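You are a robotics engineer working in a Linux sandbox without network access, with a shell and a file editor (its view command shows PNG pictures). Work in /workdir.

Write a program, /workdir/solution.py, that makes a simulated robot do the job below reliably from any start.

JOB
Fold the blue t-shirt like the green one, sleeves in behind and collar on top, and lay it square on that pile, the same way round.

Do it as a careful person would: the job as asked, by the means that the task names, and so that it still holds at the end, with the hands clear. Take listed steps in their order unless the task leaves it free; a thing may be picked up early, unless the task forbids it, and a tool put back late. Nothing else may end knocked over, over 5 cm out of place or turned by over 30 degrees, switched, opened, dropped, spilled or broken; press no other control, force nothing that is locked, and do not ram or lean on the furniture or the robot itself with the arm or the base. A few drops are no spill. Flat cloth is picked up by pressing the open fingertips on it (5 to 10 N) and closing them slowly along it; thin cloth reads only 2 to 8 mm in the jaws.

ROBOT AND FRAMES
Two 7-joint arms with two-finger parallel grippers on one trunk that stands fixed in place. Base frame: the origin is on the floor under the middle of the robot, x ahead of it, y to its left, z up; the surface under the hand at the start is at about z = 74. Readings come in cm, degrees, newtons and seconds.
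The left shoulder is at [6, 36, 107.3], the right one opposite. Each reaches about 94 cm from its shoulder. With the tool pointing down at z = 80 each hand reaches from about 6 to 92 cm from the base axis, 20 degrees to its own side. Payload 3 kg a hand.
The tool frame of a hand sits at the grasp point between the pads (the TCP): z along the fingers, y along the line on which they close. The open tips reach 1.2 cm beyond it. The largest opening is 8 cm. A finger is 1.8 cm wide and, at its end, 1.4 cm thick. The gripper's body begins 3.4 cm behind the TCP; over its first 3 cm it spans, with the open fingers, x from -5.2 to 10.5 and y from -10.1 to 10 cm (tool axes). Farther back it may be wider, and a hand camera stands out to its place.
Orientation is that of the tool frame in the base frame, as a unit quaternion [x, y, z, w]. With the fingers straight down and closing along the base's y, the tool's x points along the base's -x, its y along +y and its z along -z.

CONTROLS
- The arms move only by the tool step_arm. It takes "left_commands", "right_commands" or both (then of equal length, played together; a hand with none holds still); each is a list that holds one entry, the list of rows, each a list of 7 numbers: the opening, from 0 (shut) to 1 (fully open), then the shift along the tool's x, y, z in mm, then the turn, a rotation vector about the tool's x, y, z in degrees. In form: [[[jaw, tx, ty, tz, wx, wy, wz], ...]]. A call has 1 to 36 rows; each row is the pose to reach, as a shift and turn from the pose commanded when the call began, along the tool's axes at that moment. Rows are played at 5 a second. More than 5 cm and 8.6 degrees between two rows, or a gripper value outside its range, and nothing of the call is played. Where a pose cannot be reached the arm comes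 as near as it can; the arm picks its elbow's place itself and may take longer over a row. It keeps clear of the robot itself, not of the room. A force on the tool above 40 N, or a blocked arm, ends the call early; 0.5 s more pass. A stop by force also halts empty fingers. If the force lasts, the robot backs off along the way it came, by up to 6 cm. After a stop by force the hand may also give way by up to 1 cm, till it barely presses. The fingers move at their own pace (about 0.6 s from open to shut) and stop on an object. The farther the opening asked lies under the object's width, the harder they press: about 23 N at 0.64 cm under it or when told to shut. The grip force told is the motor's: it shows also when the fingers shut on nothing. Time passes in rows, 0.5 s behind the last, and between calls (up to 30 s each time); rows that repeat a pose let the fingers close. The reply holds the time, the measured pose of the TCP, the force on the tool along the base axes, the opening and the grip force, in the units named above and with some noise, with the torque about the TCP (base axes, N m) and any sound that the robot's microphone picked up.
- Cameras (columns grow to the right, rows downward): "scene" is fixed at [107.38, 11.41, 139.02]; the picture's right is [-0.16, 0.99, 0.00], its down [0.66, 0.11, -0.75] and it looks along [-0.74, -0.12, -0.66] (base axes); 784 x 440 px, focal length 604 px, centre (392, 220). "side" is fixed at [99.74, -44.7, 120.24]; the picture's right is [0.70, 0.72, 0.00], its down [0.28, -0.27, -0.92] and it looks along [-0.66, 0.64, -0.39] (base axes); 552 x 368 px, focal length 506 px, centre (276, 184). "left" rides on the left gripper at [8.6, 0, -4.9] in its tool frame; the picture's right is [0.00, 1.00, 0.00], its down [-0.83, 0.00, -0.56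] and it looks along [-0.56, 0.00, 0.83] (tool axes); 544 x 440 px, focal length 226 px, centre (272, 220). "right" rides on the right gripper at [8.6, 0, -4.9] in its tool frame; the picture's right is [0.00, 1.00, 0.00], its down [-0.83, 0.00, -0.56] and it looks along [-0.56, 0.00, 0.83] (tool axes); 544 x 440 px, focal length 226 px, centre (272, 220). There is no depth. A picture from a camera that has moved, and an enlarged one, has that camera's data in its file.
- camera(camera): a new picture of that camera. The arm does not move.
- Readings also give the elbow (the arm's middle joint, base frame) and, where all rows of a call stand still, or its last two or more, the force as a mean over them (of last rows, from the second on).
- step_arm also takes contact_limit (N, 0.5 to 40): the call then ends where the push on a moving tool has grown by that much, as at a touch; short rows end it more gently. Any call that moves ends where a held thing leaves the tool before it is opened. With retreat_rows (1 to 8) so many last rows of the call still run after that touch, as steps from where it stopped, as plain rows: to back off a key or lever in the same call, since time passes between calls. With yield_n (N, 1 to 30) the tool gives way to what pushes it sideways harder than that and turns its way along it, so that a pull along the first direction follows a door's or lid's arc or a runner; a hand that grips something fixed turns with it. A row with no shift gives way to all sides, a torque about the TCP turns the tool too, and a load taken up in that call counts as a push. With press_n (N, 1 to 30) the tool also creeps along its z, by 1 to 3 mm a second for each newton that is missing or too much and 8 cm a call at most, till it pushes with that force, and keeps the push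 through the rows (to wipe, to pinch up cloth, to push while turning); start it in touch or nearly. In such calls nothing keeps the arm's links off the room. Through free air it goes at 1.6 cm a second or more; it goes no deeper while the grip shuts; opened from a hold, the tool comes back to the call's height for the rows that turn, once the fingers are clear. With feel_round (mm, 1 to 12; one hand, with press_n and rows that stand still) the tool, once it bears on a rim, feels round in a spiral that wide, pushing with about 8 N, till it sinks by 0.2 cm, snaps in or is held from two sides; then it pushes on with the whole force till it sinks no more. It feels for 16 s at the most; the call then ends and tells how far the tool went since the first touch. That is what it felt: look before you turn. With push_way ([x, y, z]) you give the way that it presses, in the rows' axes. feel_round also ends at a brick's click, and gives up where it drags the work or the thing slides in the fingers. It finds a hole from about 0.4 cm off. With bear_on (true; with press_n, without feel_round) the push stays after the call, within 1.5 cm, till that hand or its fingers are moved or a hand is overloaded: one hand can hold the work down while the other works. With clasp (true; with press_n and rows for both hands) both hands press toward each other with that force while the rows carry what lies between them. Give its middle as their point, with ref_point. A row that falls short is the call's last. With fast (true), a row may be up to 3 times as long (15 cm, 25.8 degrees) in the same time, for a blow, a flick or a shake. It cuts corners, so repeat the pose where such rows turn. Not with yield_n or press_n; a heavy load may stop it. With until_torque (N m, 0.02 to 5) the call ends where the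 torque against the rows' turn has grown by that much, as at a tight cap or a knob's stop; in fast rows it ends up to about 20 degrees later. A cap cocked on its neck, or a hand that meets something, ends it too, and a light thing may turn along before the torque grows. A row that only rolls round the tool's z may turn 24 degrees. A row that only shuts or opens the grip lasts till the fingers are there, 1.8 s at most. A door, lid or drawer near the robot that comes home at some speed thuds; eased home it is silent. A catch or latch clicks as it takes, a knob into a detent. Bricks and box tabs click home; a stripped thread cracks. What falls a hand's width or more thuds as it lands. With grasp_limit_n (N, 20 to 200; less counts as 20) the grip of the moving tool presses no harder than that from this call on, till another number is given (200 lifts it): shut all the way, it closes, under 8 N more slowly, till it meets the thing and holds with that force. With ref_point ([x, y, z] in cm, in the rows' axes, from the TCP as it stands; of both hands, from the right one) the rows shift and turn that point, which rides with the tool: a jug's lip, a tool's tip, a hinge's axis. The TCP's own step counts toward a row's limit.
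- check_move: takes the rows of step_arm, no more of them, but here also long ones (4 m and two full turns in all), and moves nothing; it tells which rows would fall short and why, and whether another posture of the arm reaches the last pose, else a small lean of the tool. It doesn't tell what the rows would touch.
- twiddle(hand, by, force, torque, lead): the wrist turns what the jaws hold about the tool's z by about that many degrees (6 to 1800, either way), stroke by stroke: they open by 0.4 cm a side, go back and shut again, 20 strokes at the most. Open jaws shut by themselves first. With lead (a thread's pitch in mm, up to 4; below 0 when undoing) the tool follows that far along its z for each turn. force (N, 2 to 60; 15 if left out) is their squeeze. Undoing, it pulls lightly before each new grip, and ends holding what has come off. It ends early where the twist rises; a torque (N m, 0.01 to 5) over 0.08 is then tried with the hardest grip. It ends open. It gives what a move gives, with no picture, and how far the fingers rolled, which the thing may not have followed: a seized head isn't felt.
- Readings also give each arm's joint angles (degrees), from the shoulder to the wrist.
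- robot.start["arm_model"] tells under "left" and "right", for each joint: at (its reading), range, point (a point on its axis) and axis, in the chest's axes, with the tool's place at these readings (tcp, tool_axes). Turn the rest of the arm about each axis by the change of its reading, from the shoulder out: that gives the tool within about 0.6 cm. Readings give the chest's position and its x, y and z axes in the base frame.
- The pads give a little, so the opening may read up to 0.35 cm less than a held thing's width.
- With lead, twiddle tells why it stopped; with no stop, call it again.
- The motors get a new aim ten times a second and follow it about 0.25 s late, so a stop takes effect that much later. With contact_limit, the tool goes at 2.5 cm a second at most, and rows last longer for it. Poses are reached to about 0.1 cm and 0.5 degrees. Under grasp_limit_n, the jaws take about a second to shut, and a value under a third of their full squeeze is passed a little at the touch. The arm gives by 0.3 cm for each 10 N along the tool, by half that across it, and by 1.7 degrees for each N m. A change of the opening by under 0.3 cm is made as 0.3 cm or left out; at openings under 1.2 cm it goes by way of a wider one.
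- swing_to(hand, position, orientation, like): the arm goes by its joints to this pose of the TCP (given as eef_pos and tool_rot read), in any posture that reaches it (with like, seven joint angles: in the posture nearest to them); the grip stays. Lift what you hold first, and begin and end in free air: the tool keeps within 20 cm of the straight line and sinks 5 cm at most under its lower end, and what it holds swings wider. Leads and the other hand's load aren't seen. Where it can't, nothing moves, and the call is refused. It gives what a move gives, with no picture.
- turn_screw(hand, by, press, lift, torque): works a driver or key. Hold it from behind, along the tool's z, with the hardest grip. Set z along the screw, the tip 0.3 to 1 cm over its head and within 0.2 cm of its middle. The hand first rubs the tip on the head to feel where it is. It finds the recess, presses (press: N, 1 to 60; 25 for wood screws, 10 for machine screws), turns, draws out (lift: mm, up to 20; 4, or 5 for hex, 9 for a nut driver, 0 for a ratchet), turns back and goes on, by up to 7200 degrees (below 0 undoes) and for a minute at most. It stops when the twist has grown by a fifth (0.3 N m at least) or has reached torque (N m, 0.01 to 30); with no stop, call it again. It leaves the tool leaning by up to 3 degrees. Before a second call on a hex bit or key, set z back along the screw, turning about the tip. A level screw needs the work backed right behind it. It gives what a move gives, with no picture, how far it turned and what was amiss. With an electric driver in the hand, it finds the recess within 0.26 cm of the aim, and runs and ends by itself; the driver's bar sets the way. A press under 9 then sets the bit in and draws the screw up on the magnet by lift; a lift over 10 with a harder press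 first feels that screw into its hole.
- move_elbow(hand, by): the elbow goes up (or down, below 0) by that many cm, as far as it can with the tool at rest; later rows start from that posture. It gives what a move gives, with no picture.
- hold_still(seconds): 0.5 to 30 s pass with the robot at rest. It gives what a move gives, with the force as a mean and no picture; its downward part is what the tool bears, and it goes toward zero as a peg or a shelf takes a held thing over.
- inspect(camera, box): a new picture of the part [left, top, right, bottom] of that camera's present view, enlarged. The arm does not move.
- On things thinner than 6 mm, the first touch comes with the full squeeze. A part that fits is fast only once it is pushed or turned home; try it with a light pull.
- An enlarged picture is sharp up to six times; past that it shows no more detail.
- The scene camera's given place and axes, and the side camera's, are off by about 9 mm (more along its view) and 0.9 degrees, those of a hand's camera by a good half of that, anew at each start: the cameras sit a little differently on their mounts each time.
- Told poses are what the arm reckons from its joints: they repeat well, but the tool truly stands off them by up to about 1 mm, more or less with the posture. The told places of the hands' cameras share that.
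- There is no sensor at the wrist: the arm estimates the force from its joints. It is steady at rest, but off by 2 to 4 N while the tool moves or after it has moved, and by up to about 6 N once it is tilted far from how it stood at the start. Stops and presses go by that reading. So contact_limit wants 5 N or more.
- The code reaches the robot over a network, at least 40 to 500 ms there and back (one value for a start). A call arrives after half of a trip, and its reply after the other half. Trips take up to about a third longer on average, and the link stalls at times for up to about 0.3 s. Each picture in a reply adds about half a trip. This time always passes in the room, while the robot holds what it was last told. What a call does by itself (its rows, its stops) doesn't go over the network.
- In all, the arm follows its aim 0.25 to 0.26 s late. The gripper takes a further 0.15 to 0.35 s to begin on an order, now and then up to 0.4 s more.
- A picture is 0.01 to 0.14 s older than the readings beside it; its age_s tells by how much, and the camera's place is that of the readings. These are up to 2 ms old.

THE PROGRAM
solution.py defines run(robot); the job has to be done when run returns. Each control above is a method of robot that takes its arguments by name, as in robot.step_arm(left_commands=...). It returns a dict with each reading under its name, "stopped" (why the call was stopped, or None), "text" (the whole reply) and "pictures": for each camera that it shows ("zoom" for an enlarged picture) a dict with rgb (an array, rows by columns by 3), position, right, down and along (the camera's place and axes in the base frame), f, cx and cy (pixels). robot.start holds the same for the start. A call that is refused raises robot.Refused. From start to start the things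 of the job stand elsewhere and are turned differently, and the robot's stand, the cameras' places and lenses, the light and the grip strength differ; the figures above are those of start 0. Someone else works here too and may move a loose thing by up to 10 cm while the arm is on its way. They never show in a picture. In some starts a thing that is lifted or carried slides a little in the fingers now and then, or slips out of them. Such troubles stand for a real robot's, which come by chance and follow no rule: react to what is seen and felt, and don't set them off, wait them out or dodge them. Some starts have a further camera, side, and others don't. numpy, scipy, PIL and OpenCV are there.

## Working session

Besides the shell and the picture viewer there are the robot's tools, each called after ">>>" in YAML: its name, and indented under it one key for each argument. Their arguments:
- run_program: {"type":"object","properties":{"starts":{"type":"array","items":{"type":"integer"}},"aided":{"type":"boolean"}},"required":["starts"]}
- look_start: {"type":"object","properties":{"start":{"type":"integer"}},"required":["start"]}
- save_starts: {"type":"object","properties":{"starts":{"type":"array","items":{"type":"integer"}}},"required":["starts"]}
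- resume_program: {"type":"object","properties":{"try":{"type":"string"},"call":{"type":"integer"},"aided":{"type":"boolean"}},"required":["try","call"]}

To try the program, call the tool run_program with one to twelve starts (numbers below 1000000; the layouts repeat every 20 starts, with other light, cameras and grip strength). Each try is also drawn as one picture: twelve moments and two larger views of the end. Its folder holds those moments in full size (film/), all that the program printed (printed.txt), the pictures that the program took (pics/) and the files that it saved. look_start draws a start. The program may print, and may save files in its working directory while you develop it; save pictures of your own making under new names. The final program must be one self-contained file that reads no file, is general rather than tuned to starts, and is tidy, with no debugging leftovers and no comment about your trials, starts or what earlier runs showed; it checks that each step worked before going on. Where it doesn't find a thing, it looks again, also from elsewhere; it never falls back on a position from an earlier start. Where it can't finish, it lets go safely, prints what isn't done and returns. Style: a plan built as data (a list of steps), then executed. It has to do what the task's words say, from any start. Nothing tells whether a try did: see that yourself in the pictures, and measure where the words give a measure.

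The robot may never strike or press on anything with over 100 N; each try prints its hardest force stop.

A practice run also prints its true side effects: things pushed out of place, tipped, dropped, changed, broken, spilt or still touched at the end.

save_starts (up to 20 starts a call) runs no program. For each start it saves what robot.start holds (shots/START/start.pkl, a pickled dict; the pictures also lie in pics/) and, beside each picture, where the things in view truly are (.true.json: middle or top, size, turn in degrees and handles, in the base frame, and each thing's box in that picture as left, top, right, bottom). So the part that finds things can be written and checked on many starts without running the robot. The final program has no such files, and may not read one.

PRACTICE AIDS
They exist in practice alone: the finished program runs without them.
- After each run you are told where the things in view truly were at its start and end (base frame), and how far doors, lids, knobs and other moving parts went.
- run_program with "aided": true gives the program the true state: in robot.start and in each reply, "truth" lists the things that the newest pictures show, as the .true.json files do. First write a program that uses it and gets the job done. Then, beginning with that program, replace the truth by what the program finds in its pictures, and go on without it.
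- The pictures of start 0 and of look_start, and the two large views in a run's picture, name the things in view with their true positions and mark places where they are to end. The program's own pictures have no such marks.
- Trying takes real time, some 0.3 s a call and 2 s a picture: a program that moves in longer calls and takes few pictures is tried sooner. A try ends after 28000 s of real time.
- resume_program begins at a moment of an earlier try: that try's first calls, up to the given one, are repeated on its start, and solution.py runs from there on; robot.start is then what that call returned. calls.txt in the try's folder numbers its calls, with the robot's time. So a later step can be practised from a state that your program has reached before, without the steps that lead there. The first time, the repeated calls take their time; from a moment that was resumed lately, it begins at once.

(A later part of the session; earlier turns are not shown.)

View /workdir/tmp/v.jpg

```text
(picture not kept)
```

```bash
cd /workdir; cat src/[a-f]_*.py > solution.py; cp solution.py clean_034.py; python -c "import ast;ast.parse(open('solution.py').read())"; wc -l solution.py; sed -n 1,135p src/d_unfold.py | head -5; awk 'length>120' solution.py
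```

```text
1219 solution.py


# ---------------------------------------------------------------- the job

Grip = namedtuple("Grip", "place rot least", defaults=(0.08,))  # least: the width of enough cloth in the jaws
    return dict(blue=(blue > 1.12 * red) & (blue > 0.93 * green) & ndimage.binary_dilation(blue > 1.4 * red, iterations=2),
    rig.swing(far, Way(at(complex(68, flat(above[far].point).imag + SIDE[far] * 12), TABLE + 26), tool(-170 * SIDE[far])))
```

```bash
cd /workdir; ls; wc -l src/*.py solution.py; cat src/a_base.py
```

```text
clean_034.py
dev
pics
runs
shots
solution.py
src
src_031
src_033
src_034
start0
tmp
   222 src/a_base.py
   107 src/b_see.py
    81 src/c_find.py
   168 src/c_model.py
   371 src/d_unfold.py
   270 src/f_fold.py
  1219 solution.py
  2438 total
"""Fold the blue t-shirt like the green one and leave it square on the pile.

Units are cm, degrees and newtons. Places on the table are complex numbers x + iy.
"""
from collections import namedtuple
from contextlib import suppress

import cv2
import numpy as np
from scipy import ndimage, optimize, stats
from scipy.spatial.transform import Rotation

HANDS = ("left", "right")
SIDE = {"left": 1, "right": -1}
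OTHER = {"left": "right", "right": "left"}
SHOULDER = {"left": np.array([6.0, 36.0, 107.3]), "right": np.array([6.0, -36.0, 107.3])}
TABLE = 74.0
PILE_TOP = TABLE + 4.2
TOUCH = 1.6  # height of the TCP over a surface on which the fingertips rest
PINCH_REACH = 84.0  # how far from its shoulder a hand can pinch at the table
UP = np.array([0.0, 0.0, 1.0])


class Failed(Exception):
    """A step did not do what it should."""


# ---------------------------------------------------------------- geometry

def cis(degrees):
    return np.exp(1j * np.radians(degrees))


def heading(vector):
    return np.degrees(np.angle(vector))


def wrap(degrees, period=360):
    return (degrees + period / 2) % period - period / 2


def at(place, z):
    return np.array([place.real, place.imag, z], float)


def flat(point):
    return complex(point[0], point[1])


def tool(spin, lean=0.0, toward=None):
    """Fingers down, the camera opposite the heading spin, the tips leaning toward a heading."""
    toward = np.radians(spin if toward is None else toward)
    tilt = Rotation.from_rotvec(np.radians(lean) * np.array([np.sin(toward), -np.cos(toward), 0.0]))
    return tilt * Rotation.from_euler("z", spin, degrees=True) * Rotation.from_quat([0, 1, 0, 0])


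def bearing(hand, place):
    return heading(place - flat(SHOULDER[hand]))


def spare_reach(hand, point, rot):
    """How much farther the wrist could be from the shoulder in this pose."""
    axis = rot.apply(UP)
    span = point - 20.7 * axis - SHOULDER[hand]
    along = span @ axis
    return 71.9 - np.hypot(np.linalg.norm(span - along * axis) - 8.8, along)


def within_reach(hand, point, rot, spare=2.0):
    """The orientation rot, leaned away from the shoulder as far as the point calls for."""
    away = np.radians(bearing(hand, flat(point)))
    axis = np.array([np.sin(away), -np.cos(away), 0.0])
    options = [Rotation.from_rotvec(np.radians(lean) * axis) * rot for lean in range(0, 72, 2)]
    return max(options, key=lambda option: min(spare_reach(hand, point, option), spare))


Way = namedtuple("Way", "point rot jaw", defaults=(None, None, None))


def way(hand, place, z, rot, jaw=None):
    point = at(place, z)
    return Way(point, within_reach(hand, point, rot), jaw)


def radial(hand, place, z, lean=0.0, jaw=None):
    """A pose whose jaws close across the line from the shoulder."""
    return way(hand, place, z, tool(bearing(hand, place), lean), jaw)


# ---------------------------------------------------------------- the robot

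class Rig:
    """Moves the hands through poses in the base frame and takes corrected pictures."""

    def __init__(self, robot):
        self.robot = robot
        self.state = robot.start
        self.aim = {hand: self.pose(hand) for hand in HANDS}
        self.jaw = {hand: 0.0 if self.width(hand) < 1.5 else min(self.width(hand) / 8, 1.0) for hand in HANDS}
        self.mount = {hand: (np.zeros(3), 0.0) for hand in HANDS}

    def pose(self, hand):
        return np.array(self.state[hand + "_eef_pos"], float), Rotation.from_quat(self.state[hand + "_tool_rot"])

    def point(self, hand):
        return self.pose(hand)[0]

    def width(self, hand):
        return self.state[hand + "_gripper_width"]

    def holds(self, hand):
        return self.jaw[hand] == 0 and self.width(hand) > 0.06

    def require_hold(self, *hands):
        for hand in hands:
            if not self.holds(hand):
                raise Failed(f"the {hand} hand has no cloth")

    def call(self, name, **arguments):
        try:
            self.state = getattr(self.robot, name)(**arguments)
        except self.robot.Refused as refusal:
            raise Failed(f"{name} was refused: {refusal}") from None

    def rows(self, tracks):
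        rows = {}
        for hand, track in tracks.items():
            point, rot = self.aim[hand]
            rows[hand + "_commands"] = [[
                np.r_[w.jaw or 0, rot.inv().apply(w.point - point) * 10,
                      (rot.inv() * w.rot).as_rotvec(degrees=True)].tolist() for w in track]]
        return rows

    def can_follow(self, ways):
        """Whether the hands could go through these waypoints."""
        try:
            return "short" not in self.robot.check_move(**self.rows(ways))["text"]
        except self.robot.Refused:
            return False

    def play(self, tracks, may_stop=False, **options):
        """Play one list of poses per hand, all of one length."""
        for first in range(0, len(next(iter(tracks.values()))), 36):
            rows = self.rows({hand: track[first:first + 36] for hand, track in tracks.items()})
            self.call("step_arm", **rows, **options)
            stopped, worst = self.state["stopped"], 0.0
            for hand, track in tracks.items():
                last = track[first:first + 36][-1]
                miss = np.linalg.norm(self.point(hand) - last.point)
                worst = max(worst, miss)
                follows = not stopped and "press_n" not in options and miss < 0.8
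                self.aim[hand] = (last.point, last.rot) if follows else self.pose(hand)
                if not stopped or self.jaw[hand] > 0:
                    self.jaw[hand] = last.jaw
            if stopped and may_stop:
                return
            if stopped:
                raise Failed(f"the arm was stopped: {stopped}")
            if worst > 2.5 and "press_n" not in options:
                raise Failed("a hand fell short of its pose")

    def move(self, ways, step=4.5, **options):
        """Go through each hand's waypoints, the hands keeping time with each other."""
        now = {hand: Way(*self.aim[hand], self.jaw[hand]) for hand in ways}
        tracks = {hand: [] for hand in ways}
        for index in range(max(map(len, ways.values()))):
            goal = {}
            for hand, points in ways.items():
                given = points[min(index, len(points) - 1)]
                goal[hand] = Way(*(old if new is None else new for old, new in zip(now[hand], given)))
            turn = {hand: (now[hand].rot.inv() * goal[hand].rot).as_rotvec() for hand in ways}
            count = int(max(max(np.linalg.norm(goal[hand].point - now[hand].point) / step,
                                np.degrees(np.linalg.norm(turn[hand])) / 8) for hand in ways)) + 1
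            for hand in ways:
                a, b = now[hand], goal[hand]
                tracks[hand] += [Way(a.point + (b.point - a.point) * t, a.rot * Rotation.from_rotvec(turn[hand] * t),
                                     a.jaw * (1 - t) + b.jaw * t) for t in np.arange(1, count + 1) / count]
            now = goal
        self.play(tracks, **options)

    def swing(self, hand, goal):
        """Go to a pose in free air, in a posture with the elbow up and a little outward."""
        away = bearing(hand, flat(goal.point))
        inward = wrap(-SIDE[hand] * (heading(flat(goal.rot.apply([0, 1, 0]))) - 90 - away) - 40) + 40
        like = [-SIDE[hand] * away - 35, 25, 35, 100, -20, 60, np.clip(15 - inward, -150, 150)]
        try:
            self.call("swing_to", hand=hand, position=goal.point.tolist(),
                      orientation=goal.rot.as_quat().tolist(), like=like)
        except Failed:
            self.move({hand: [goal]})
        self.aim[hand] = self.pose(hand)
        if self.state["stopped"]:
            raise Failed(f"the arm was stopped: {self.state['stopped']}")
        if goal.jaw is not None and abs(goal.jaw - self.jaw[hand]) > 0.01:
            self.move({hand: [Way(jaw=goal.jaw)]})

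    def pinch(self, hands, opening, force):
        """Press the open fingertips on the cloth just beneath them and close them along it."""
        for jaws in ([opening] * 3 + [opening / 2, 0, 0], [0, 0], [0, 0]):
            self.play({hand: [Way(*self.aim[hand], jaw) for jaw in jaws] for hand in hands},
                      may_stop=True, press_n=force)
            if not self.state["stopped"]:
                return
        raise Failed(f"the pinch was stopped: {self.state['stopped']}")

    def picture(self, hand, around=None):
        """A picture of the hand's camera, enlarged to the given points if there are any."""
        if around is None:
            return self.corrected(hand, self.robot.camera(camera=hand)["pictures"][hand])
        point, rot = self.pose(hand)
        lens = dict(position=point + rot.apply([8.6, 0, -4.9]), right=rot.apply([0, 1, 0]),
                    down=rot.apply([-0.83, 0, -0.56]), along=rot.apply([-0.56, 0, 0.83]), f=226, cx=272, cy=220)
        pixels = project(lens, np.array(around))
        box = np.clip(np.r_[pixels.min(0), pixels.max(0)], 0, [544, 440] * 2).astype(int).tolist()
        return self.corrected(hand, self.robot.inspect(camera=hand, box=box)["pictures"]["zoom"])

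    def corrected(self, hand, picture):
        shift, roll = self.mount[hand]
        right, down, along = (np.array(picture[key], float) for key in ("right", "down", "along"))
        return dict(picture, position=picture["position"] + shift @ [right, down, along],
                    right=right + roll * down, down=down - roll * right, along=along)
```

```bash
cd /workdir; cat src/b_see.py src/c_find.py src/c_model.py
```

```text
# ---------------------------------------------------------------- pictures

def project(picture, points):
    offset = points - np.asarray(picture["position"])
    depth = np.maximum(offset @ picture["along"], 1e-3)
    return np.stack([picture["cx"] + picture["f"] * (offset @ picture["right"]) / depth,
                     picture["cy"] + picture["f"] * (offset @ picture["down"]) / depth], -1)


def mount_error(pictures):
    """Shift and roll of a hand's camera on its mount, from where it shows the open finger pads."""
    bright = np.max([cv2.GaussianBlur(p["rgb"].max(2).astype(np.float32), (0, 0), 0.8) for p in pictures], 0)
    corners = []
    for left in (70, 304):
        window = cv2.resize(bright[250:400, left:left + 170], None, fx=4, fy=4, interpolation=cv2.INTER_CUBIC)
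        smooth = cv2.blur(window, (81, 81))
        seed = np.unravel_index(smooth.argmin(), smooth.shape)
        dark = window < 0.67 * smooth[seed] + 0.33 * np.percentile(window, 75)
        labels = ndimage.label(cv2.morphologyEx(dark.astype(np.uint8), cv2.MORPH_OPEN, np.ones((9, 9))))[0]
        rows, columns = np.nonzero(labels == labels[seed])
        columns = columns[rows < rows.min() + 180]
        corners.append((left + (columns.max() + 1 if left < 272 else columns.min()) / 4, 250 + rows.min() / 4))
    (u0, v0), (u1, v1) = corners
    depth = 226 * 8 / max(u1 - u0, 1)
    shift = np.array([-((u0 + u1) / 2 - 272) * depth / 226,
                      3.22 - ((v0 + v1) / 2 - 220) * (depth - 0.5) / 226, 9.85 - depth])
    roll = (v0 - v1) / max(u1 - u0, 1)
    if np.linalg.norm(shift) > 2 or abs(roll) > 0.04:
        return None
    return shift + [roll * 3.22, 0, 0], roll


def colours(rgb):
    """Masks of the blue cloth, its red print and the green cloth."""
    red, green, blue = np.moveaxis(cv2.GaussianBlur(rgb, (0, 0), 0.7).astype(np.float32) + 4, -1, 0)
    return dict(blue=(blue > 1.12 * red) & (blue > 0.93 * green) & ndimage.binary_dilation(blue > 1.4 * red, iterations=2),
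                print=(red > 1.45 * green) & (blue > 0.87 * green) & (red > 90),
                green=(green > 1.04 * red) & (green > 1.2 * blue))


def largest(mask, opening=3):
    """The largest blob of a mask with its holes filled."""
    mask = cv2.morphologyEx(mask.astype(np.uint8), cv2.MORPH_OPEN, np.ones((opening, opening)))
    labels, count = ndimage.label(mask)
    if not count:
        return mask > 0
    return ndimage.binary_fill_holes(labels == np.bincount(labels.ravel())[1:].argmax() + 1)


class Plan:
    """A picture laid flat on the level z: x runs up its rows and y to the left along its columns."""
    CELL = 0.2

    def __init__(self, picture, centre, z, half=(30, 40)):
        self.picture, self.z, self.corner = picture, z, centre + complex(*half)
        rows, columns = np.indices([round(2 * h / self.CELL) for h in half])
        self.places = self.corner - self.CELL * (rows + 1j * columns)
        points = np.stack([self.places.real, self.places.imag, np.full(rows.shape, z)], -1)
        pixels = project(picture, points).astype(np.float32) - 0.5
        self.rgb = cv2.remap(picture["rgb"], pixels[..., 0], pixels[..., 1], cv2.INTER_LINEAR)
        across, down = np.moveaxis((pixels - [picture["cx"], picture["cy"]]) / picture["f"], -1, 0)
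        fingers = (down > 0.21) & (abs(across) > 0.28)
        self.seen = ndimage.binary_erosion(self.rgb.any(2) & ~fingers, iterations=6, border_value=1)
        self.masks = colours(self.rgb)
        cloth = self.masks["blue"] | ndimage.binary_opening(self.masks["print"], iterations=2)
        blend = ndimage.binary_closing(cloth, iterations=3) & ndimage.binary_dilation(self.masks["print"], iterations=4)
        self.shirt = largest(cloth | blend)
        self.print = self.masks["print"] & self.shirt

    def sample(self, image, places):
        index = (self.corner - np.asarray(places)) / self.CELL
        return ndimage.map_coordinates(np.asarray(image, np.float32), [index.real, index.imag],
                                       order=1, mode="nearest")

    def area(self, mask):
        return np.count_nonzero(mask) * self.CELL ** 2

    def depth_in(self, mask):
        """Distance of each cell from the mask's outline, above 0 inside."""
        return (ndimage.distance_transform_edt(mask) - ndimage.distance_transform_edt(~mask)) * self.CELL


Frame = namedtuple("Frame", "centre turn")
Box = namedtuple("Box", "frame length width")


def world(frame, local):
    return frame.centre + cis(frame.turn) * local


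def local(frame, place):
    return (place - frame.centre) / cis(frame.turn)


def fit_box(places, turn):
    """The rectangle round a blob, its length within 45 degrees of the heading turn."""
    def spread(angle):
        spot = places / cis(angle)
        return np.percentile(spot.real, [3, 97]), np.percentile(spot.imag, [3, 97])

    for span, count in ((42, 29), (3, 13)):
        turn = min(turn + np.linspace(-span, span, count), key=lambda a: np.ptp(spread(a), axis=1).prod())
    along, across = spread(turn)
    return Box(Frame(complex(along.mean(), across.mean()) * cis(turn), turn),
               np.ptp(along) / 0.94, np.ptp(across) / 0.94)


# ---------------------------------------------------------------- finding things

PILE = complex(22.9, 18.9)  # length and width of a folded shirt


def outline_points(frame, size, spacing=1.0):
    along, across = np.meshgrid(np.arange(-0.5, 0.501, spacing / size.real) * size.real,
                                np.arange(-0.5, 0.501, spacing / size.imag) * size.imag)
    return world(frame, (along + 1j * across).ravel())


def find_pile(plan):
    """The frame of the green shirt, its heading toward the collar."""
    green = largest(plan.masks["green"], 5)
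    if not 280 < plan.area(green) < 430:
        return None
    box = fit_box(plan.places[green], 0)
    if box.width > box.length:
        box = fit_box(plan.places[green], box.frame.turn - np.copysign(90, box.frame.turn))
    if abs(box.length - 20.4) > 2 or abs(box.width - 17.2) > 1.5:
        return None
    lines = cv2.morphologyEx(cv2.GaussianBlur(plan.rgb[..., 1], (0, 0), 1.2), cv2.MORPH_BLACKHAT, np.ones((11, 11)))
    ribbing = [plan.sample(lines, outline_points(Frame(world(box.frame, end), box.frame.turn), 6 + 10j, 0.2)).mean()
               for end in (5.5, -5.5)]
    frame = box.frame if ribbing[0] > 0.7 * ribbing[1] else Frame(box.frame.centre, wrap(box.frame.turn + 180))
    return Frame(world(frame, PILE.real / 2 - box.length / 2), frame.turn)


def find_edge(plan):
    """The x of the table's near edge, where it runs across in front of the robot."""
    bright = cv2.GaussianBlur(plan.rgb[..., 1].astype(np.float32), (0, 0), 6, sigmaY=0.8)
    valid = plan.seen[:-4] & plan.seen[4:] & ~plan.shirt[:-4] & ~plan.shirt[4:]
    drop = np.where(valid, np.log((bright[:-4] + 5) / (bright[4:] + 5)), np.nan)
    xs = plan.places[2:-2, 0].real
    rows = np.flatnonzero((xs < 65) & (valid.sum(1) > 80))
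    if not len(rows):
        return None
    strength = np.nanpercentile(drop[rows], 40, axis=1)
    return xs[rows[strength.argmax()]] if strength.max() > 0.04 else None


def find_others(plan, edge):
    """Places on the table that are taken by something other than the shirts."""
    red, _, blue = np.moveaxis(cv2.GaussianBlur(plan.rgb, (0, 0), 1.5).astype(np.float32) + 4, -1, 0)
    warmth = (red - blue) / (red + blue)
    cloth = ndimage.binary_dilation(plan.masks["blue"] | plan.masks["green"] | plan.shirt, iterations=12)
    region = plan.seen & ~cloth & (plan.places.real > edge + 2)
    warmth /= np.median(warmth[region])
    labels, count = ndimage.label(ndimage.binary_opening(region & (warmth < 0.62), np.ones((7, 7))))
    contrast = cv2.morphologyEx(warmth, cv2.MORPH_GRADIENT, np.ones((7, 7)))
    other = np.zeros_like(region)
    for blob in (labels == index + 1 for index in range(count)):
        rim = ndimage.binary_dilation(blob) & ~blob & region
        glare = not rim.any() or np.median(contrast[rim]) < 0.2 or np.percentile(red[blob], 3) > 250
        if not glare:
            other |= blob
    return plan.places[::4, ::4][ndimage.binary_dilation(other, iterations=8)[::4, ::4]]


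def outline(plan, centre, toward, spread):
    """The straight piece of the shirt's outline that lies from centre toward a heading.

    Returns a frame on it that points outward, and how far the outline strays from it.
    """
    frame, across, steps = Frame(centre, toward), np.linspace(-spread, spread, 25), np.arange(0, 40, 0.1)
    inside = np.array([plan.sample(plan.shirt, world(frame, steps + 1j * offset)) > 0.5 for offset in across])
    reach = steps[np.argmin(inside, axis=1)]
    slope = stats.theilslopes(reach, across)[0]
    distance = np.median(reach - slope * across)
    stray = np.percentile(abs(reach - slope * across - distance), 90)
    return Frame(world(frame, distance), wrap(toward - np.degrees(np.arctan(slope)))), stray


def sharpest_corner(plan, edge, avoid):
    """The most pointed place of the shirt's outline, if possible within the left hand's reach and not one to avoid."""
    cost = cv2.GaussianBlur(plan.shirt.astype(np.float32), (0, 0), 4 / plan.CELL)
    cost += 2 * (plan.places.real < edge + 3) + (abs(plan.places - flat(SHOULDER["left"])) > PINCH_REACH + 3)
    for place in avoid:
        cost += abs(plan.places - place) < 10
    return plan.places[plan.shirt][cost[plan.shirt].argmin()]


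# ---------------------------------------------------------------- the shirt's shape
# A point of the shirt is its distance from the hem + i times its distance from the middle.

CUT = np.array([16j, 28.5 + 16j, 26 + 19.7j, 34.8 + 25.3j, 40.5 + 16j, 45 + 5.7j, 43.7 + 3j])
CUT = np.r_[CUT, CUT[::-1].conj()]
RIM = np.concatenate([np.linspace(a, b, int(abs(b - a) / 3) + 1, endpoint=False)
                      for a, b in zip(CUT, np.roll(CUT, -1))])
PRINT = 23.3  # where the print begins


def cut_distances():
    inside = np.zeros((600, 600), np.uint8)
    cv2.fillPoly(inside, [np.round(np.c_[CUT.imag * 4 + 300, CUT.real * 4 + 200]).astype(np.int32)], 1)
    return (ndimage.distance_transform_edt(1 - inside) - ndimage.distance_transform_edt(inside)) / 4


CUT_DISTANCES = cut_distances()


def off_shirt(points):
    """How far points lie outside the flat shirt, below 0 inside."""
    return ndimage.map_coordinates(CUT_DISTANCES, [points.real * 4 + 200, points.imag * 4 + 300],
                                   order=1, mode="nearest")


def mirrored(crease, places):
    return world(crease, -np.conj(local(crease, places)))


class Lay(namedtuple("Lay", "frame crease")):
    """A flat shirt whose part beyond a crease is turned back; the crease's frame points outward."""

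    def place(self, points):
        places = world(self.frame, points)
        return np.where(local(self.crease, places).real > 0, mirrored(self.crease, places), places)

    def layers(self, places):
        return local(self.frame, places), local(self.frame, mirrored(self.crease, places))

    def off(self, places):
        return np.maximum(np.minimum(*map(off_shirt, self.layers(places))), local(self.crease, places).real)


def fit_lay(plan, edge):
    """The shirt, creased once along its far side, that best matches the outline seen, and its mean miss."""
    contour = max(cv2.findContours(plan.shirt.astype(np.uint8), cv2.RETR_EXTERNAL, cv2.CHAIN_APPROX_NONE)[0], key=len)
    hull = cv2.approxPolyDP(cv2.convexHull(contour), 8, True)[:, 0]
    hull, rim = plan.places[hull[:, 1], hull[:, 0]], plan.places[contour[::12, 0, 1], contour[::12, 0, 0]]
    centre, floor = plan.places[plan.shirt].mean(), np.where(rim.real > edge + 1, -np.inf, 0)
    past_edge = plan.places.real < edge + 1
    hanging = past_edge & ndimage.binary_dilation((plan.shirt & past_edge).any(0), iterations=10)
    beyond = np.clip(-plan.depth_in(plan.shirt | hanging), 0, None)

    def build(x, y, turn, distance, toward):
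        return Lay(Frame(x + 1j * y - 24 * cis(turn), turn), Frame(centre + distance * cis(toward), toward))

    def misses(values):
        lay = build(*values)
        return np.concatenate([np.maximum(lay.off(rim), floor), plan.sample(beyond, lay.place(RIM))], -1)

    def cost(miss):
        return np.log1p(miss ** 2).mean(-1)

    steps = np.arange(-15, 16, 3.0)
    x, y, turn = (grid.reshape(-1, 1) for grid in np.meshgrid(steps + centre.real, steps + centre.imag,
                                                              np.arange(-180, 180, 8.0)))
    sides = hull - np.roll(hull, 1)
    normals = 1j * sides * np.sign(((hull - centre) / (1j * sides)).real)
    far = normals.real.argmax()
    toward = heading(normals[far])
    crease = [((hull[far] - centre) / cis(toward)).real - 1.5, toward]
    fits = [optimize.least_squares(misses, [x[i, 0], y[i, 0], turn[i, 0], *crease],
                                   loss="cauchy", x_scale=[1, 1, 3, 1, 3], max_nfev=25)
            for i in np.argsort(cost(misses([x, y, turn, *crease]) / 2))[:72:3]]
    best = min(fits, key=lambda fit: fit.cost)
    lay = build(*best.x)
    if local(lay.crease, world(lay.frame, 24)).real > 0:
        turn = wrap(2 * lay.crease.turn + 180 - lay.frame.turn)
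        lay = Lay(Frame(mirrored(lay.crease, lay.frame.centre), turn), lay.crease)
    return Lay(Frame(lay.frame.centre, wrap(lay.frame.turn)), lay.crease), np.minimum(abs(best.fun), 4).mean()


def upper_corner_misses(lay, places, side):
    """For each place, how far the cloth that a pinch there would catch is from a shoulder and its sleeve."""
    seam = np.linspace(complex(38.5, 14 * side), complex(35, 21 * side), 8)
    extra = 0.12 * abs(np.arange(8) - 4)
    layers = lay.layers(places)
    outside = [off_shirt(points) for points in layers]
    misses = [((abs(points[:, None] - seam) + extra).min(1)) * np.clip(2.5 - off, 0, 1)
              for points, off in zip(layers, outside)]
    return np.where(np.minimum(*outside) < 0.5, np.maximum(*misses), 99)


def find_sides(plan, waist, spread, slack):
    """The frame midway between the straight sides of a flat body, seen from a frame at its waist, or None."""
    (left, left_stray), (right, right_stray) = (
        outline(plan, waist.centre, waist.turn + 90 * side, spread) for side in (1, -1))
    turns = wrap(np.array([left.turn - 90, right.turn + 90]) - waist.turn)
    width = abs(left.centre - right.centre)
    if max(abs(width - 31.5) / 3, max(left_stray, right_stray) / 0.9, np.ptp(turns) / 13) > slack:
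        return None
    return Frame((left.centre + right.centre) / 2, waist.turn + turns.mean())


def find_hem(plan, edge):
    """The frame at the middle of the hem of a spread shirt whose collar points away from the robot, or None."""
    places = plan.places[plan.shirt & (plan.places.real > edge)]
    if plan.area(plan.shirt) < 900:
        return None
    for depth in (13, 10, 16):
        middle = find_sides(plan, Frame(places[abs(places.real - places.real.min() - depth) < 1].mean(), 0), 5, 1.5)
        if middle is not None:
            hem, stray = outline(plan, middle.centre, middle.turn + 180, 10)
            if abs(wrap(hem.turn - middle.turn - 180)) < 20 and stray < 1:
                return Frame(hem.centre, middle.turn)
    return None


def find_body(plan, edge, turn):
    """The frame at the middle of the hem of a flat shirt that shows its print, told by the print's tip, or None."""
    if plan.area(plan.print) < 25:
        return None
    spots = plan.places[plan.print]
    middle = Frame(spots.mean(), turn)
    for _ in range(2):
        tip = np.percentile(local(middle, spots).real, 0.5)
        spread = 7.0 if turn else np.clip((world(middle, tip).real - edge - 1) / 2, 2.5, 7)
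        middle = find_sides(plan, Frame(world(middle, tip + 1.5 - spread), middle.turn), spread, 1.0)
        if middle is None:
            return None
    spots = local(middle, spots)
    tip, top = np.percentile(spots.real, [0.5, 99.5])
    if abs(spots.imag.mean()) > 2.2 or spots.real.mean() < (tip + top) / 2:
        return None
    return Frame(world(middle, tip - PRINT), middle.turn)


def find_half(plan, turn):
    """The frame at the middle of the cross fold of a shirt that is folded in half, or None."""
    if plan.area(plan.print) < 25:
        return None
    fold, stray = outline(plan, plan.places[plan.print].mean(), turn + 180, 12)
    frame = Frame(fold.centre, turn + wrap(fold.turn - 180 - turn))
    length = np.percentile(local(frame, plan.places[plan.shirt]).real, 99.9)
    if stray > 1.0 or abs(frame.turn - turn) > 20 or not 20 < length < 24.7:
        return None
    return frame


def fold_faults(plan, pile):
    """In what ways the folded shirt differs from the pile that it lies on."""
    if plan.area(plan.print) < 25:
        return ["its front does not show"]
    places = plan.places[plan.shirt]
    box = fit_box(places, pile.turn)
    on_pile, on_box = local(pile, places), local(box.frame, places)
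    edges = np.r_[np.percentile(on_pile.real, [0.3, 99.7]), np.percentile(on_pile.imag, [0.3, 99.7])]
    outside = np.maximum(abs(on_box.real) - box.length / 2, abs(on_box.imag) - box.width / 2)
    bare = plan.masks["green"] & (plan.depth_in(plan.shirt) < -3)
    measures = {"the green one lies bare": plan.area(bare) / 12,
                "it is turned": abs(box.frame.turn - pile.turn) / 7,
                "its edges are off": abs(abs(edges) - np.repeat([PILE.real, PILE.imag], 2) / 2).max() / 2.4,
                "its size is off": abs(np.diff(edges)[::2] - [PILE.real, PILE.imag]).max() / 2.4,
                "something sticks out": np.percentile(outside, 99.9) / 1.8,
                "its front is off the middle": abs(local(box.frame, plan.places[plan.print]).imag.mean()) / 2.0}
    return [fault for fault, share in measures.items() if share > 1]
```

```bash
cd /workdir; cat src/d_unfold.py
```

```text
# ---------------------------------------------------------------- the job

Grip = namedtuple("Grip", "place rot least", defaults=(0.08,))  # least: the width of enough cloth in the jaws


class Job:
    """What is known about the table, and the robot that works at it."""

    def __init__(self, robot):
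        self.rig = Rig(robot)
        self.edge = None  # x of the table's near edge
        self.pile = None  # where the pile is
        self.home = None  # where it belongs, while it stands elsewhere
        self.others = np.zeros(0, complex)  # places taken by other things
        self.plan = None  # the latest view of the shirt
        self.collar = 0  # where its collar points: 0 away from the robot, -180 toward it
        self.shirt = None  # how it lies, as the latest check found it
        self.dropped = []  # where the hands last let go of it

    @property
    def free_from(self):
        """The y at which the free stretch of table begins, left of the pile."""
        return outline_points(self.pile, PILE).imag.max()

    @property
    def middle(self):
        """The y round which the shirt is spread."""
        low = self.free_from + 26
        beside = self.others.imag[self.others.imag > low - 15]
        high = beside.min() - 26 if len(beside) else low + 100
        return np.clip(0, low, high) if low < high else (low + high) / 2

    def rest(self, hand):
        self.rig.swing(hand, radial(hand, complex(44, SIDE[hand] * 42), 106))

    def look(self, place, z=TABLE + 0.3, half=(22, 32)):
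        """A plan of the table round a place, as the right hand sees it from above."""
        rig = self.rig
        if not rig.holds("left") and (rig.point("left")[0] > 48 or rig.point("left")[1] < place.imag + 25):
            self.rest("left")
        rig.swing("right", way("right", place - 9, TABLE + 38, tool(0, -10), 1.0))
        corners = [at(place + complex(a * half[0], b * half[1]), z) for a in (-1, 1) for b in (-1, 1)]
        return Plan(rig.picture("right", corners), place, z, half)

    def locate_pile(self, near):
        for shift in (0, -12j, 12j):
            pile = find_pile(self.look(near + shift, PILE_TOP - 0.2, (24, 26)))
            if pile is not None:
                self.pile = pile
                return
        raise Failed("the green shirt is not to be seen")

    def locate_shirt(self):
        """A plan that shows the whole of the blue shirt."""
        place = complex(self.edge + 19, self.middle)
        for shift in (0, -20j, 15j, 0):
            plan = self.look(place + shift, half=(26, 40))
            if plan.area(plan.shirt) < 100:
                continue
            middle = plan.places[plan.shirt].imag.mean()
            if abs(middle - (place + shift).imag) < 14:
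                return plan
            return self.look(complex(place.real, np.clip(middle, -45, 22)), half=(26, 40))
        raise Failed("the blue shirt is not to be seen")

    def is_clear(self, point, rot):
        """Whether a hand in this pose keeps off the table, the pile and the other things."""
        body = hand_points(point, rot)
        for places, top in ((outline_points(self.pile, PILE), PILE_TOP + 0.3), (self.others, TABLE + 5.6)):
            low = body[body[:, 2] < top]
            if len(places) and len(low) and abs((low[:, 0] + 1j * low[:, 1])[:, None] - places).min() < 1.3:
                return False
        return body[:, 2].min() > TABLE - 0.5


def hand_points(point, rot):
    """Points on the underside of a hand: its body, its camera and its open fingertips."""
    grid = [(x, y, -3.4) for x in (-4, 0, 4) for y in np.arange(-10, 11, 2.5)]
    grid += [(x, y, -3.4) for x in (7, 10.5) for y in (-2, 2)] + [(0, y, 1.2) for y in (-3.5, 0, 3.5)]
    return point + rot.apply(grid)


def together(stages):
    return {hand: [stage[hand] for stage in stages] for hand in stages[0]}


def survey(job):
    """Set the cameras right and find the table's edge, the pile and whatever else stands there."""
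    rig, plans = job.rig, {}
    for hand in HANDS:
        views = [rig.robot.start["pictures"][hand]]
        for place in (complex(57, SIDE[hand] * 24), complex(62, SIDE[hand] * 34)):
            rig.swing(hand, way(hand, place, TABLE + 40, tool(0, -10), 1.0))
            views.append(rig.robot.camera(camera=hand)["pictures"][hand])
            error = mount_error(views)
            if error is not None:
                rig.mount[hand] = error
                break
        plans[hand] = Plan(rig.corrected(hand, views[-1]), complex(68, SIDE[hand] * 22), TABLE, (28, 42))
    job.edge = find_edge(plans["right"]) or find_edge(plans["left"])
    if job.edge is None:
        raise Failed("no table edge runs across in front of the robot")
    job.others = find_others(plans["left"], job.edge)
    job.pile = find_pile(Plan(plans["right"].picture, 68 - 25j, PILE_TOP - 0.2, (28, 42)))
    if job.pile is None:
        job.locate_pile(68 - 35j)


# ---------------------------------------------------------------- pinching

def grips(job, plan, hand, miss, spins, surface=TABLE):
    """Ways to pinch the shirt with both fingertips on it, best first; miss rates places, spins maps spin to cost."""
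    depth = plan.depth_in(plan.shirt & (plan.places.real > job.edge + 1.2))
    places = plan.places[::3, ::3][depth[::3, ::3] > 0.8]
    places = places[(places.real > job.edge + 3) & (abs(places - flat(SHOULDER[hand])) < PINCH_REACH)]
    misses, found = miss(places), []
    for spin, spin_cost in spins.items():
        support = np.min([plan.sample(depth, places + 2.8j * side * cis(spin)) for side in (1, -1)], 0)
        costs = misses + spin_cost + 3 * np.clip(1.2 - support, 0, None)
        for index in np.argsort(costs)[:400:2]:
            point = at(places[index], surface + TOUCH)
            rots = (tool(spin, lean) for lean in (0, 10, 20))
            rot = next((rot for rot in rots if spare_reach(hand, point, rot) > 1), None)
            if rot is not None and job.is_clear(point, rot):
                found.append((costs[index], Grip(places[index], rot)))
                break
    if not found:
        raise Failed(f"the {hand} hand finds no place to pinch")
    return sorted(found, key=lambda option: option[0])


def spins_round(hand, place, wanted=None):
    """Spins that the wrist allows at a place, each with a cost for how far it is from the one wanted."""
    away = bearing(hand, place)
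    spins = away - SIDE[hand] * np.arange(-60, 121, 15)
    return {spin: abs(spin - (away if wanted is None else wanted)) / (200 if wanted is None else 45) for spin in spins}


def take(job, spots, surface=TABLE, opening=0.55, force=7.5, hover=0.3):
    """Pinch and lift a little; a hand that caught too little cloth tries again, wider and firmer."""
    rig, open_spots = job.rig, dict(spots)
    rig.move({hand: [Way(at(spot.place, surface + 9), spot.rot, opening)] for hand, spot in spots.items()})
    for share in (1, 1, 0.6):
        rig.move({hand: [Way(at(spot.place, surface + TOUCH + hover))] for hand, spot in open_spots.items()})
        rig.pinch(open_spots, opening, force)
        rig.move({hand: [Way(at(spot.place, surface + 5))] for hand, spot in open_spots.items()},
                 step=2.5, may_stop=True)
        open_spots = {hand: spot for hand, spot in spots.items() if rig.width(hand) < share * spot.least}
        if not open_spots:
            return
        opening, force = opening + 0.07, min(force + 1, 9.5)
        rig.move({hand: [Way(at(spot.place, surface + 3)), Way(jaw=opening), Way(at(spot.place, surface + 5))]
                  for hand, spot in open_spots.items()}, step=3)
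    release(job, spots, surface + 3)
    raise Failed("the fingers did not catch the cloth")


def release(job, hands, z=None, jaw=0.5):
    """Let go, at the height z if one is given, and lift the hands off."""
    rig, ways = job.rig, {}
    job.dropped = [flat(rig.point(hand)) for hand in hands]
    for hand, place in zip(hands, job.dropped):
        height = z or rig.point(hand)[2]
        ways[hand] = [Way(at(place, height)), Way(jaw=jaw), way(hand, place, height + 10, rig.aim[hand][1])]
    rig.move(ways, step=3)


def approach(job, spots):
    """Bring the hands over their spots, the right one first, since it is the one that looks."""
    for hand in sorted(spots, reverse=True):
        job.rig.swing(hand, way(hand, spots[hand].place, TABLE + 20, spots[hand].rot))


# ---------------------------------------------------------------- spreading

TWO_PARTS = 0.57  # jaws that read more than this hold more than the shirt's front and back
DIAGONAL = 42.7  # only a corner lies this far from the hand that holds the opposite one


def take_tip(job, plan, hand, tip):
    grip = grips(job, plan, hand, lambda places: abs(places - tip), spins_round(hand, tip))[0][1]
    if hand == "left":
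        job.rest("right")
    approach(job, {hand: grip})
    take(job, {hand: grip}, hover=1.0)


def farthest(job, plan, origin):
    places = plan.places[plan.shirt & (plan.places.real > job.edge - 1)]
    return places[abs(places - origin).argmax()]


def lay_in_line(job, hand):
    """Let the shirt hang from one hand and lay it along the table, the held end toward that hand's side."""
    rig, x, start = job.rig, job.edge + 14, max(job.free_from + 3, -19)
    start, end = (start, start + 55) if hand == "left" else (start + 28, start + 12)
    here, rot = flat(rig.point(hand)), rig.aim[hand][1]
    rig.move({hand: [way(hand, here, max(TABLE + 22, rig.point(hand)[2]), rot),
                     radial(hand, complex(x, start), TABLE + 56, 45), Way(), Way()]})
    rig.require_hold(hand)
    rig.move({hand: [radial(hand, complex(x, end - 5 * SIDE[hand]), TABLE + 6),
                     radial(hand, complex(x, end), TABLE + 5)]})
    rig.require_hold(hand)


def take_single_corner(job, plan, tip):
    """Pinch a tip with the left hand; where two parts of the shirt come with it, try another corner."""
    avoid = job.dropped
    for tries_left in (2, 1, 0):
        take_tip(job, plan, "left", tip)
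        if job.rig.width("left") < TWO_PARTS or not tries_left:
            return
        release(job, ["left"], TABLE + 3)
        avoid = avoid + [tip]
        plan = job.locate_shirt()
        tip = sharpest_corner(plan, job.edge, avoid)


def carry_stretched(job, span, path, across=False, step=4.5):
    """Move both hands, span apart, along a path; across turns their jaws across the line between them."""
    ways = {hand: [] for hand in HANDS}
    for depth, height, lean in path:
        for hand in HANDS:
            place = complex(job.edge + depth, job.middle + SIDE[hand] * span / 2)
            rot = tool(-90 * SIDE[hand], lean, 0) if across else tool(bearing(hand, place), lean)
            ways[hand].append(way(hand, place, TABLE + height, rot))
    job.rig.move(ways, step)
    job.rig.require_hold(*HANDS)


def draw_over_edge(job, span, path, across=False):
    """Lower the stretched shirt in front of the table and draw it up over the edge: its near face comes to lie up."""
    carry_stretched(job, span, [(10, 46, 30)], across)
    carry_stretched(job, span, [(-5, 42, 25), (-7, 9, 10)] + path, across)


def set_down(job):
    rig = job.rig
    low = all(job.is_clear(rig.point(hand) - 3.5 * UP, rig.aim[hand][1]) for hand in HANDS)
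    release(job, HANDS, TABLE + 3.5 if low else None, 0.6)


def lay_toward_robot(job, span):
    """Touch the stretched shirt down at the back of the table and lay it forward: its far face comes to lie up."""
    back = min(36, 89 - job.edge)
    carry_stretched(job, span, [(14, 47, 30), (back, 47, 45), (back, 47, 45)], True, 3.5)
    carry_stretched(job, span, [(back - 3, 42, 45), (back - 22, 22, 20), (back - 39, 4, 0)], True, 3)
    release(job, HANDS, jaw=0.6)


def draw_out(job):
    """Lay the shirt in a line by one end after the other until its ends are opposite corners; lay it out by these."""
    rig, plan = job.rig, job.plan
    if plan.area(plan.shirt & (abs(plan.places - flat(SHOULDER["left"])) < PINCH_REACH)) < 60:
        take_tip(job, plan, "right", plan.places[plan.shirt].mean())
        let_go(job)
        plan = job.locate_shirt()
    take_tip(job, plan, "left", sharpest_corner(plan, job.edge, job.dropped))
    for _ in range(10):
        lay_in_line(job, "left")
        held = flat(rig.point("left"))
        plan = job.look(held - 36j, half=(22, 32))
        tip = farthest(job, plan, held)
        if abs(tip - held) > DIAGONAL:
            take_tip(job, plan, "right", tip)
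            draw_over_edge(job, abs(flat(rig.point("right")) - held), [(31, 7, 10)])
            set_down(job)
            return
        release(job, ["left"])
        take_single_corner(job, plan, tip)
    raise Failed("the shirt stays tangled")


def upper_grips(job, plan, lay):
    """Where to pinch both shoulders or sleeves."""
    places, corners = plan.places[plan.depth_in(plan.shirt) > 2][::5], {}

    def miss(places, side):
        crowding = np.clip(24 - abs(places - corners[-side]), 0, None) if -side in corners else 0
        return upper_corner_misses(lay, places, side) + crowding

    for side in sorted((1, -1), key=lambda side: -np.count_nonzero(miss(places, side) < 3)):
        corners[side] = places[miss(places, side).argmin()]
    sides = dict(zip(HANDS, sorted(corners, key=lambda side: -corners[side].imag)))
    slant = wrap(heading(corners[sides["left"]] - corners[sides["right"]]) - 90)
    options = {}
    for hand, side in sides.items():
        spins = spins_round(hand, corners[side], np.clip(slant - 12 * SIDE[hand], -60, 60))
        options[hand] = grips(job, plan, hand, lambda places, side=side: miss(places, side), spins)
    pairs = sorted(((a + b, left, right) for a, left in options["left"] for b, right in options["right"]),
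                   key=lambda pair: pair[0])
    for cost, left, right in pairs:
        bodies = [hand_points(at(grip.place, 0), grip.rot) for grip in (left, right)]
        apart = np.linalg.norm(bodies[0][:, None] - bodies[1], axis=2).min() > 5 and abs(left.place - right.place) > 20
        if apart and cost < 17:
            return {"left": left, "right": right}
    raise Failed("an upper corner is covered")


def lay_by_shoulders(job):
    """Lay the shirt out by its upper corners, so that its lower half lies flat with the hem near."""
    lay = job.shirt
    spots = upper_grips(job, job.plan, lay)
    layers = [np.ravel(lay.layers(np.array([grip.place]))) for grip in spots.values()]
    left, right = (points[off_shirt(points) < 0.6] for points in layers)
    approach(job, spots)
    take(job, spots)
    draw_over_edge(job, abs(left[:, None] - right).min(), [(min(33, 87 - job.edge), 7, 10)])
    set_down(job)


def cross_ways(frame, along, z, half_span=13.4):
    """Poses of both hands on a line across a shirt, their jaws closing along the shirt."""
    line = Frame(world(frame, along), wrap(frame.turn, 180))
    return {hand: way(hand, world(line, 1j * half_span * SIDE[hand]), z, tool(line.turn - 90 * SIDE[hand], 5))
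            for hand in HANDS}


def shows_print(job):
    """Whether the print shows on the part of the held shirt that lies on the table."""
    plans = (Plan(job.rig.picture(hand), complex(job.edge + 14, job.middle), TABLE, (16, 18)) for hand in HANDS)
    return any(plan.area(plan.print) > 6 for plan in plans)


def lay_by_hem(job):
    """Let the shirt hang from its hem, so that sleeves and collar fall out, and lay it down with the print up."""
    plan, hem, spots = job.plan, job.shirt, {}
    for hand, pose in cross_ways(hem, 3.4, TABLE, 14).items():
        spin = hem.turn - 90 * SIDE[hand]
        spots[hand] = grips(job, plan, hand, lambda places, goal=flat(pose.point): abs(places - goal),
                            {spin + turn * SIDE[hand]: turn / 25 for turn in range(0, 81, 20)})[0][1]
    span = abs(spots["left"].place - spots["right"].place)
    approach(job, spots)
    take(job, spots)
    if np.count_nonzero(local(hem, plan.places[plan.print]).real < 27) < 8:
        depth = min(35, 87 - job.edge)
        draw_over_edge(job, span, [(depth - 9, 8, 10), (depth - 7, 17, 10)], across=True)
        if shows_print(job):
            carry_stretched(job, span, [(depth, 7, 10)], across=True)
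            set_down(job)
            job.collar = -180
            return
    lay_toward_robot(job, span)
    job.collar = 0


def see_shirt(job):
    job.plan = job.locate_shirt()


def see_corners(job):
    see_shirt(job)
    job.shirt, miss = fit_lay(job.plan, job.edge)
    if miss > 1.12 or 25 < abs(job.shirt.frame.turn) < 118:
        raise Failed("the shirt does not lie flat enough to tell its corners")


def see_hem(job):
    see_shirt(job)
    job.shirt = find_hem(job.plan, job.edge)
    if job.shirt is None:
        raise Failed("the shirt's lower half does not lie flat")


def see_body(job):
    see_shirt(job)
    job.shirt = find_body(job.plan, job.edge, job.collar)
    if job.shirt is None:
        raise Failed("the shirt does not lie flat with its print up")
```

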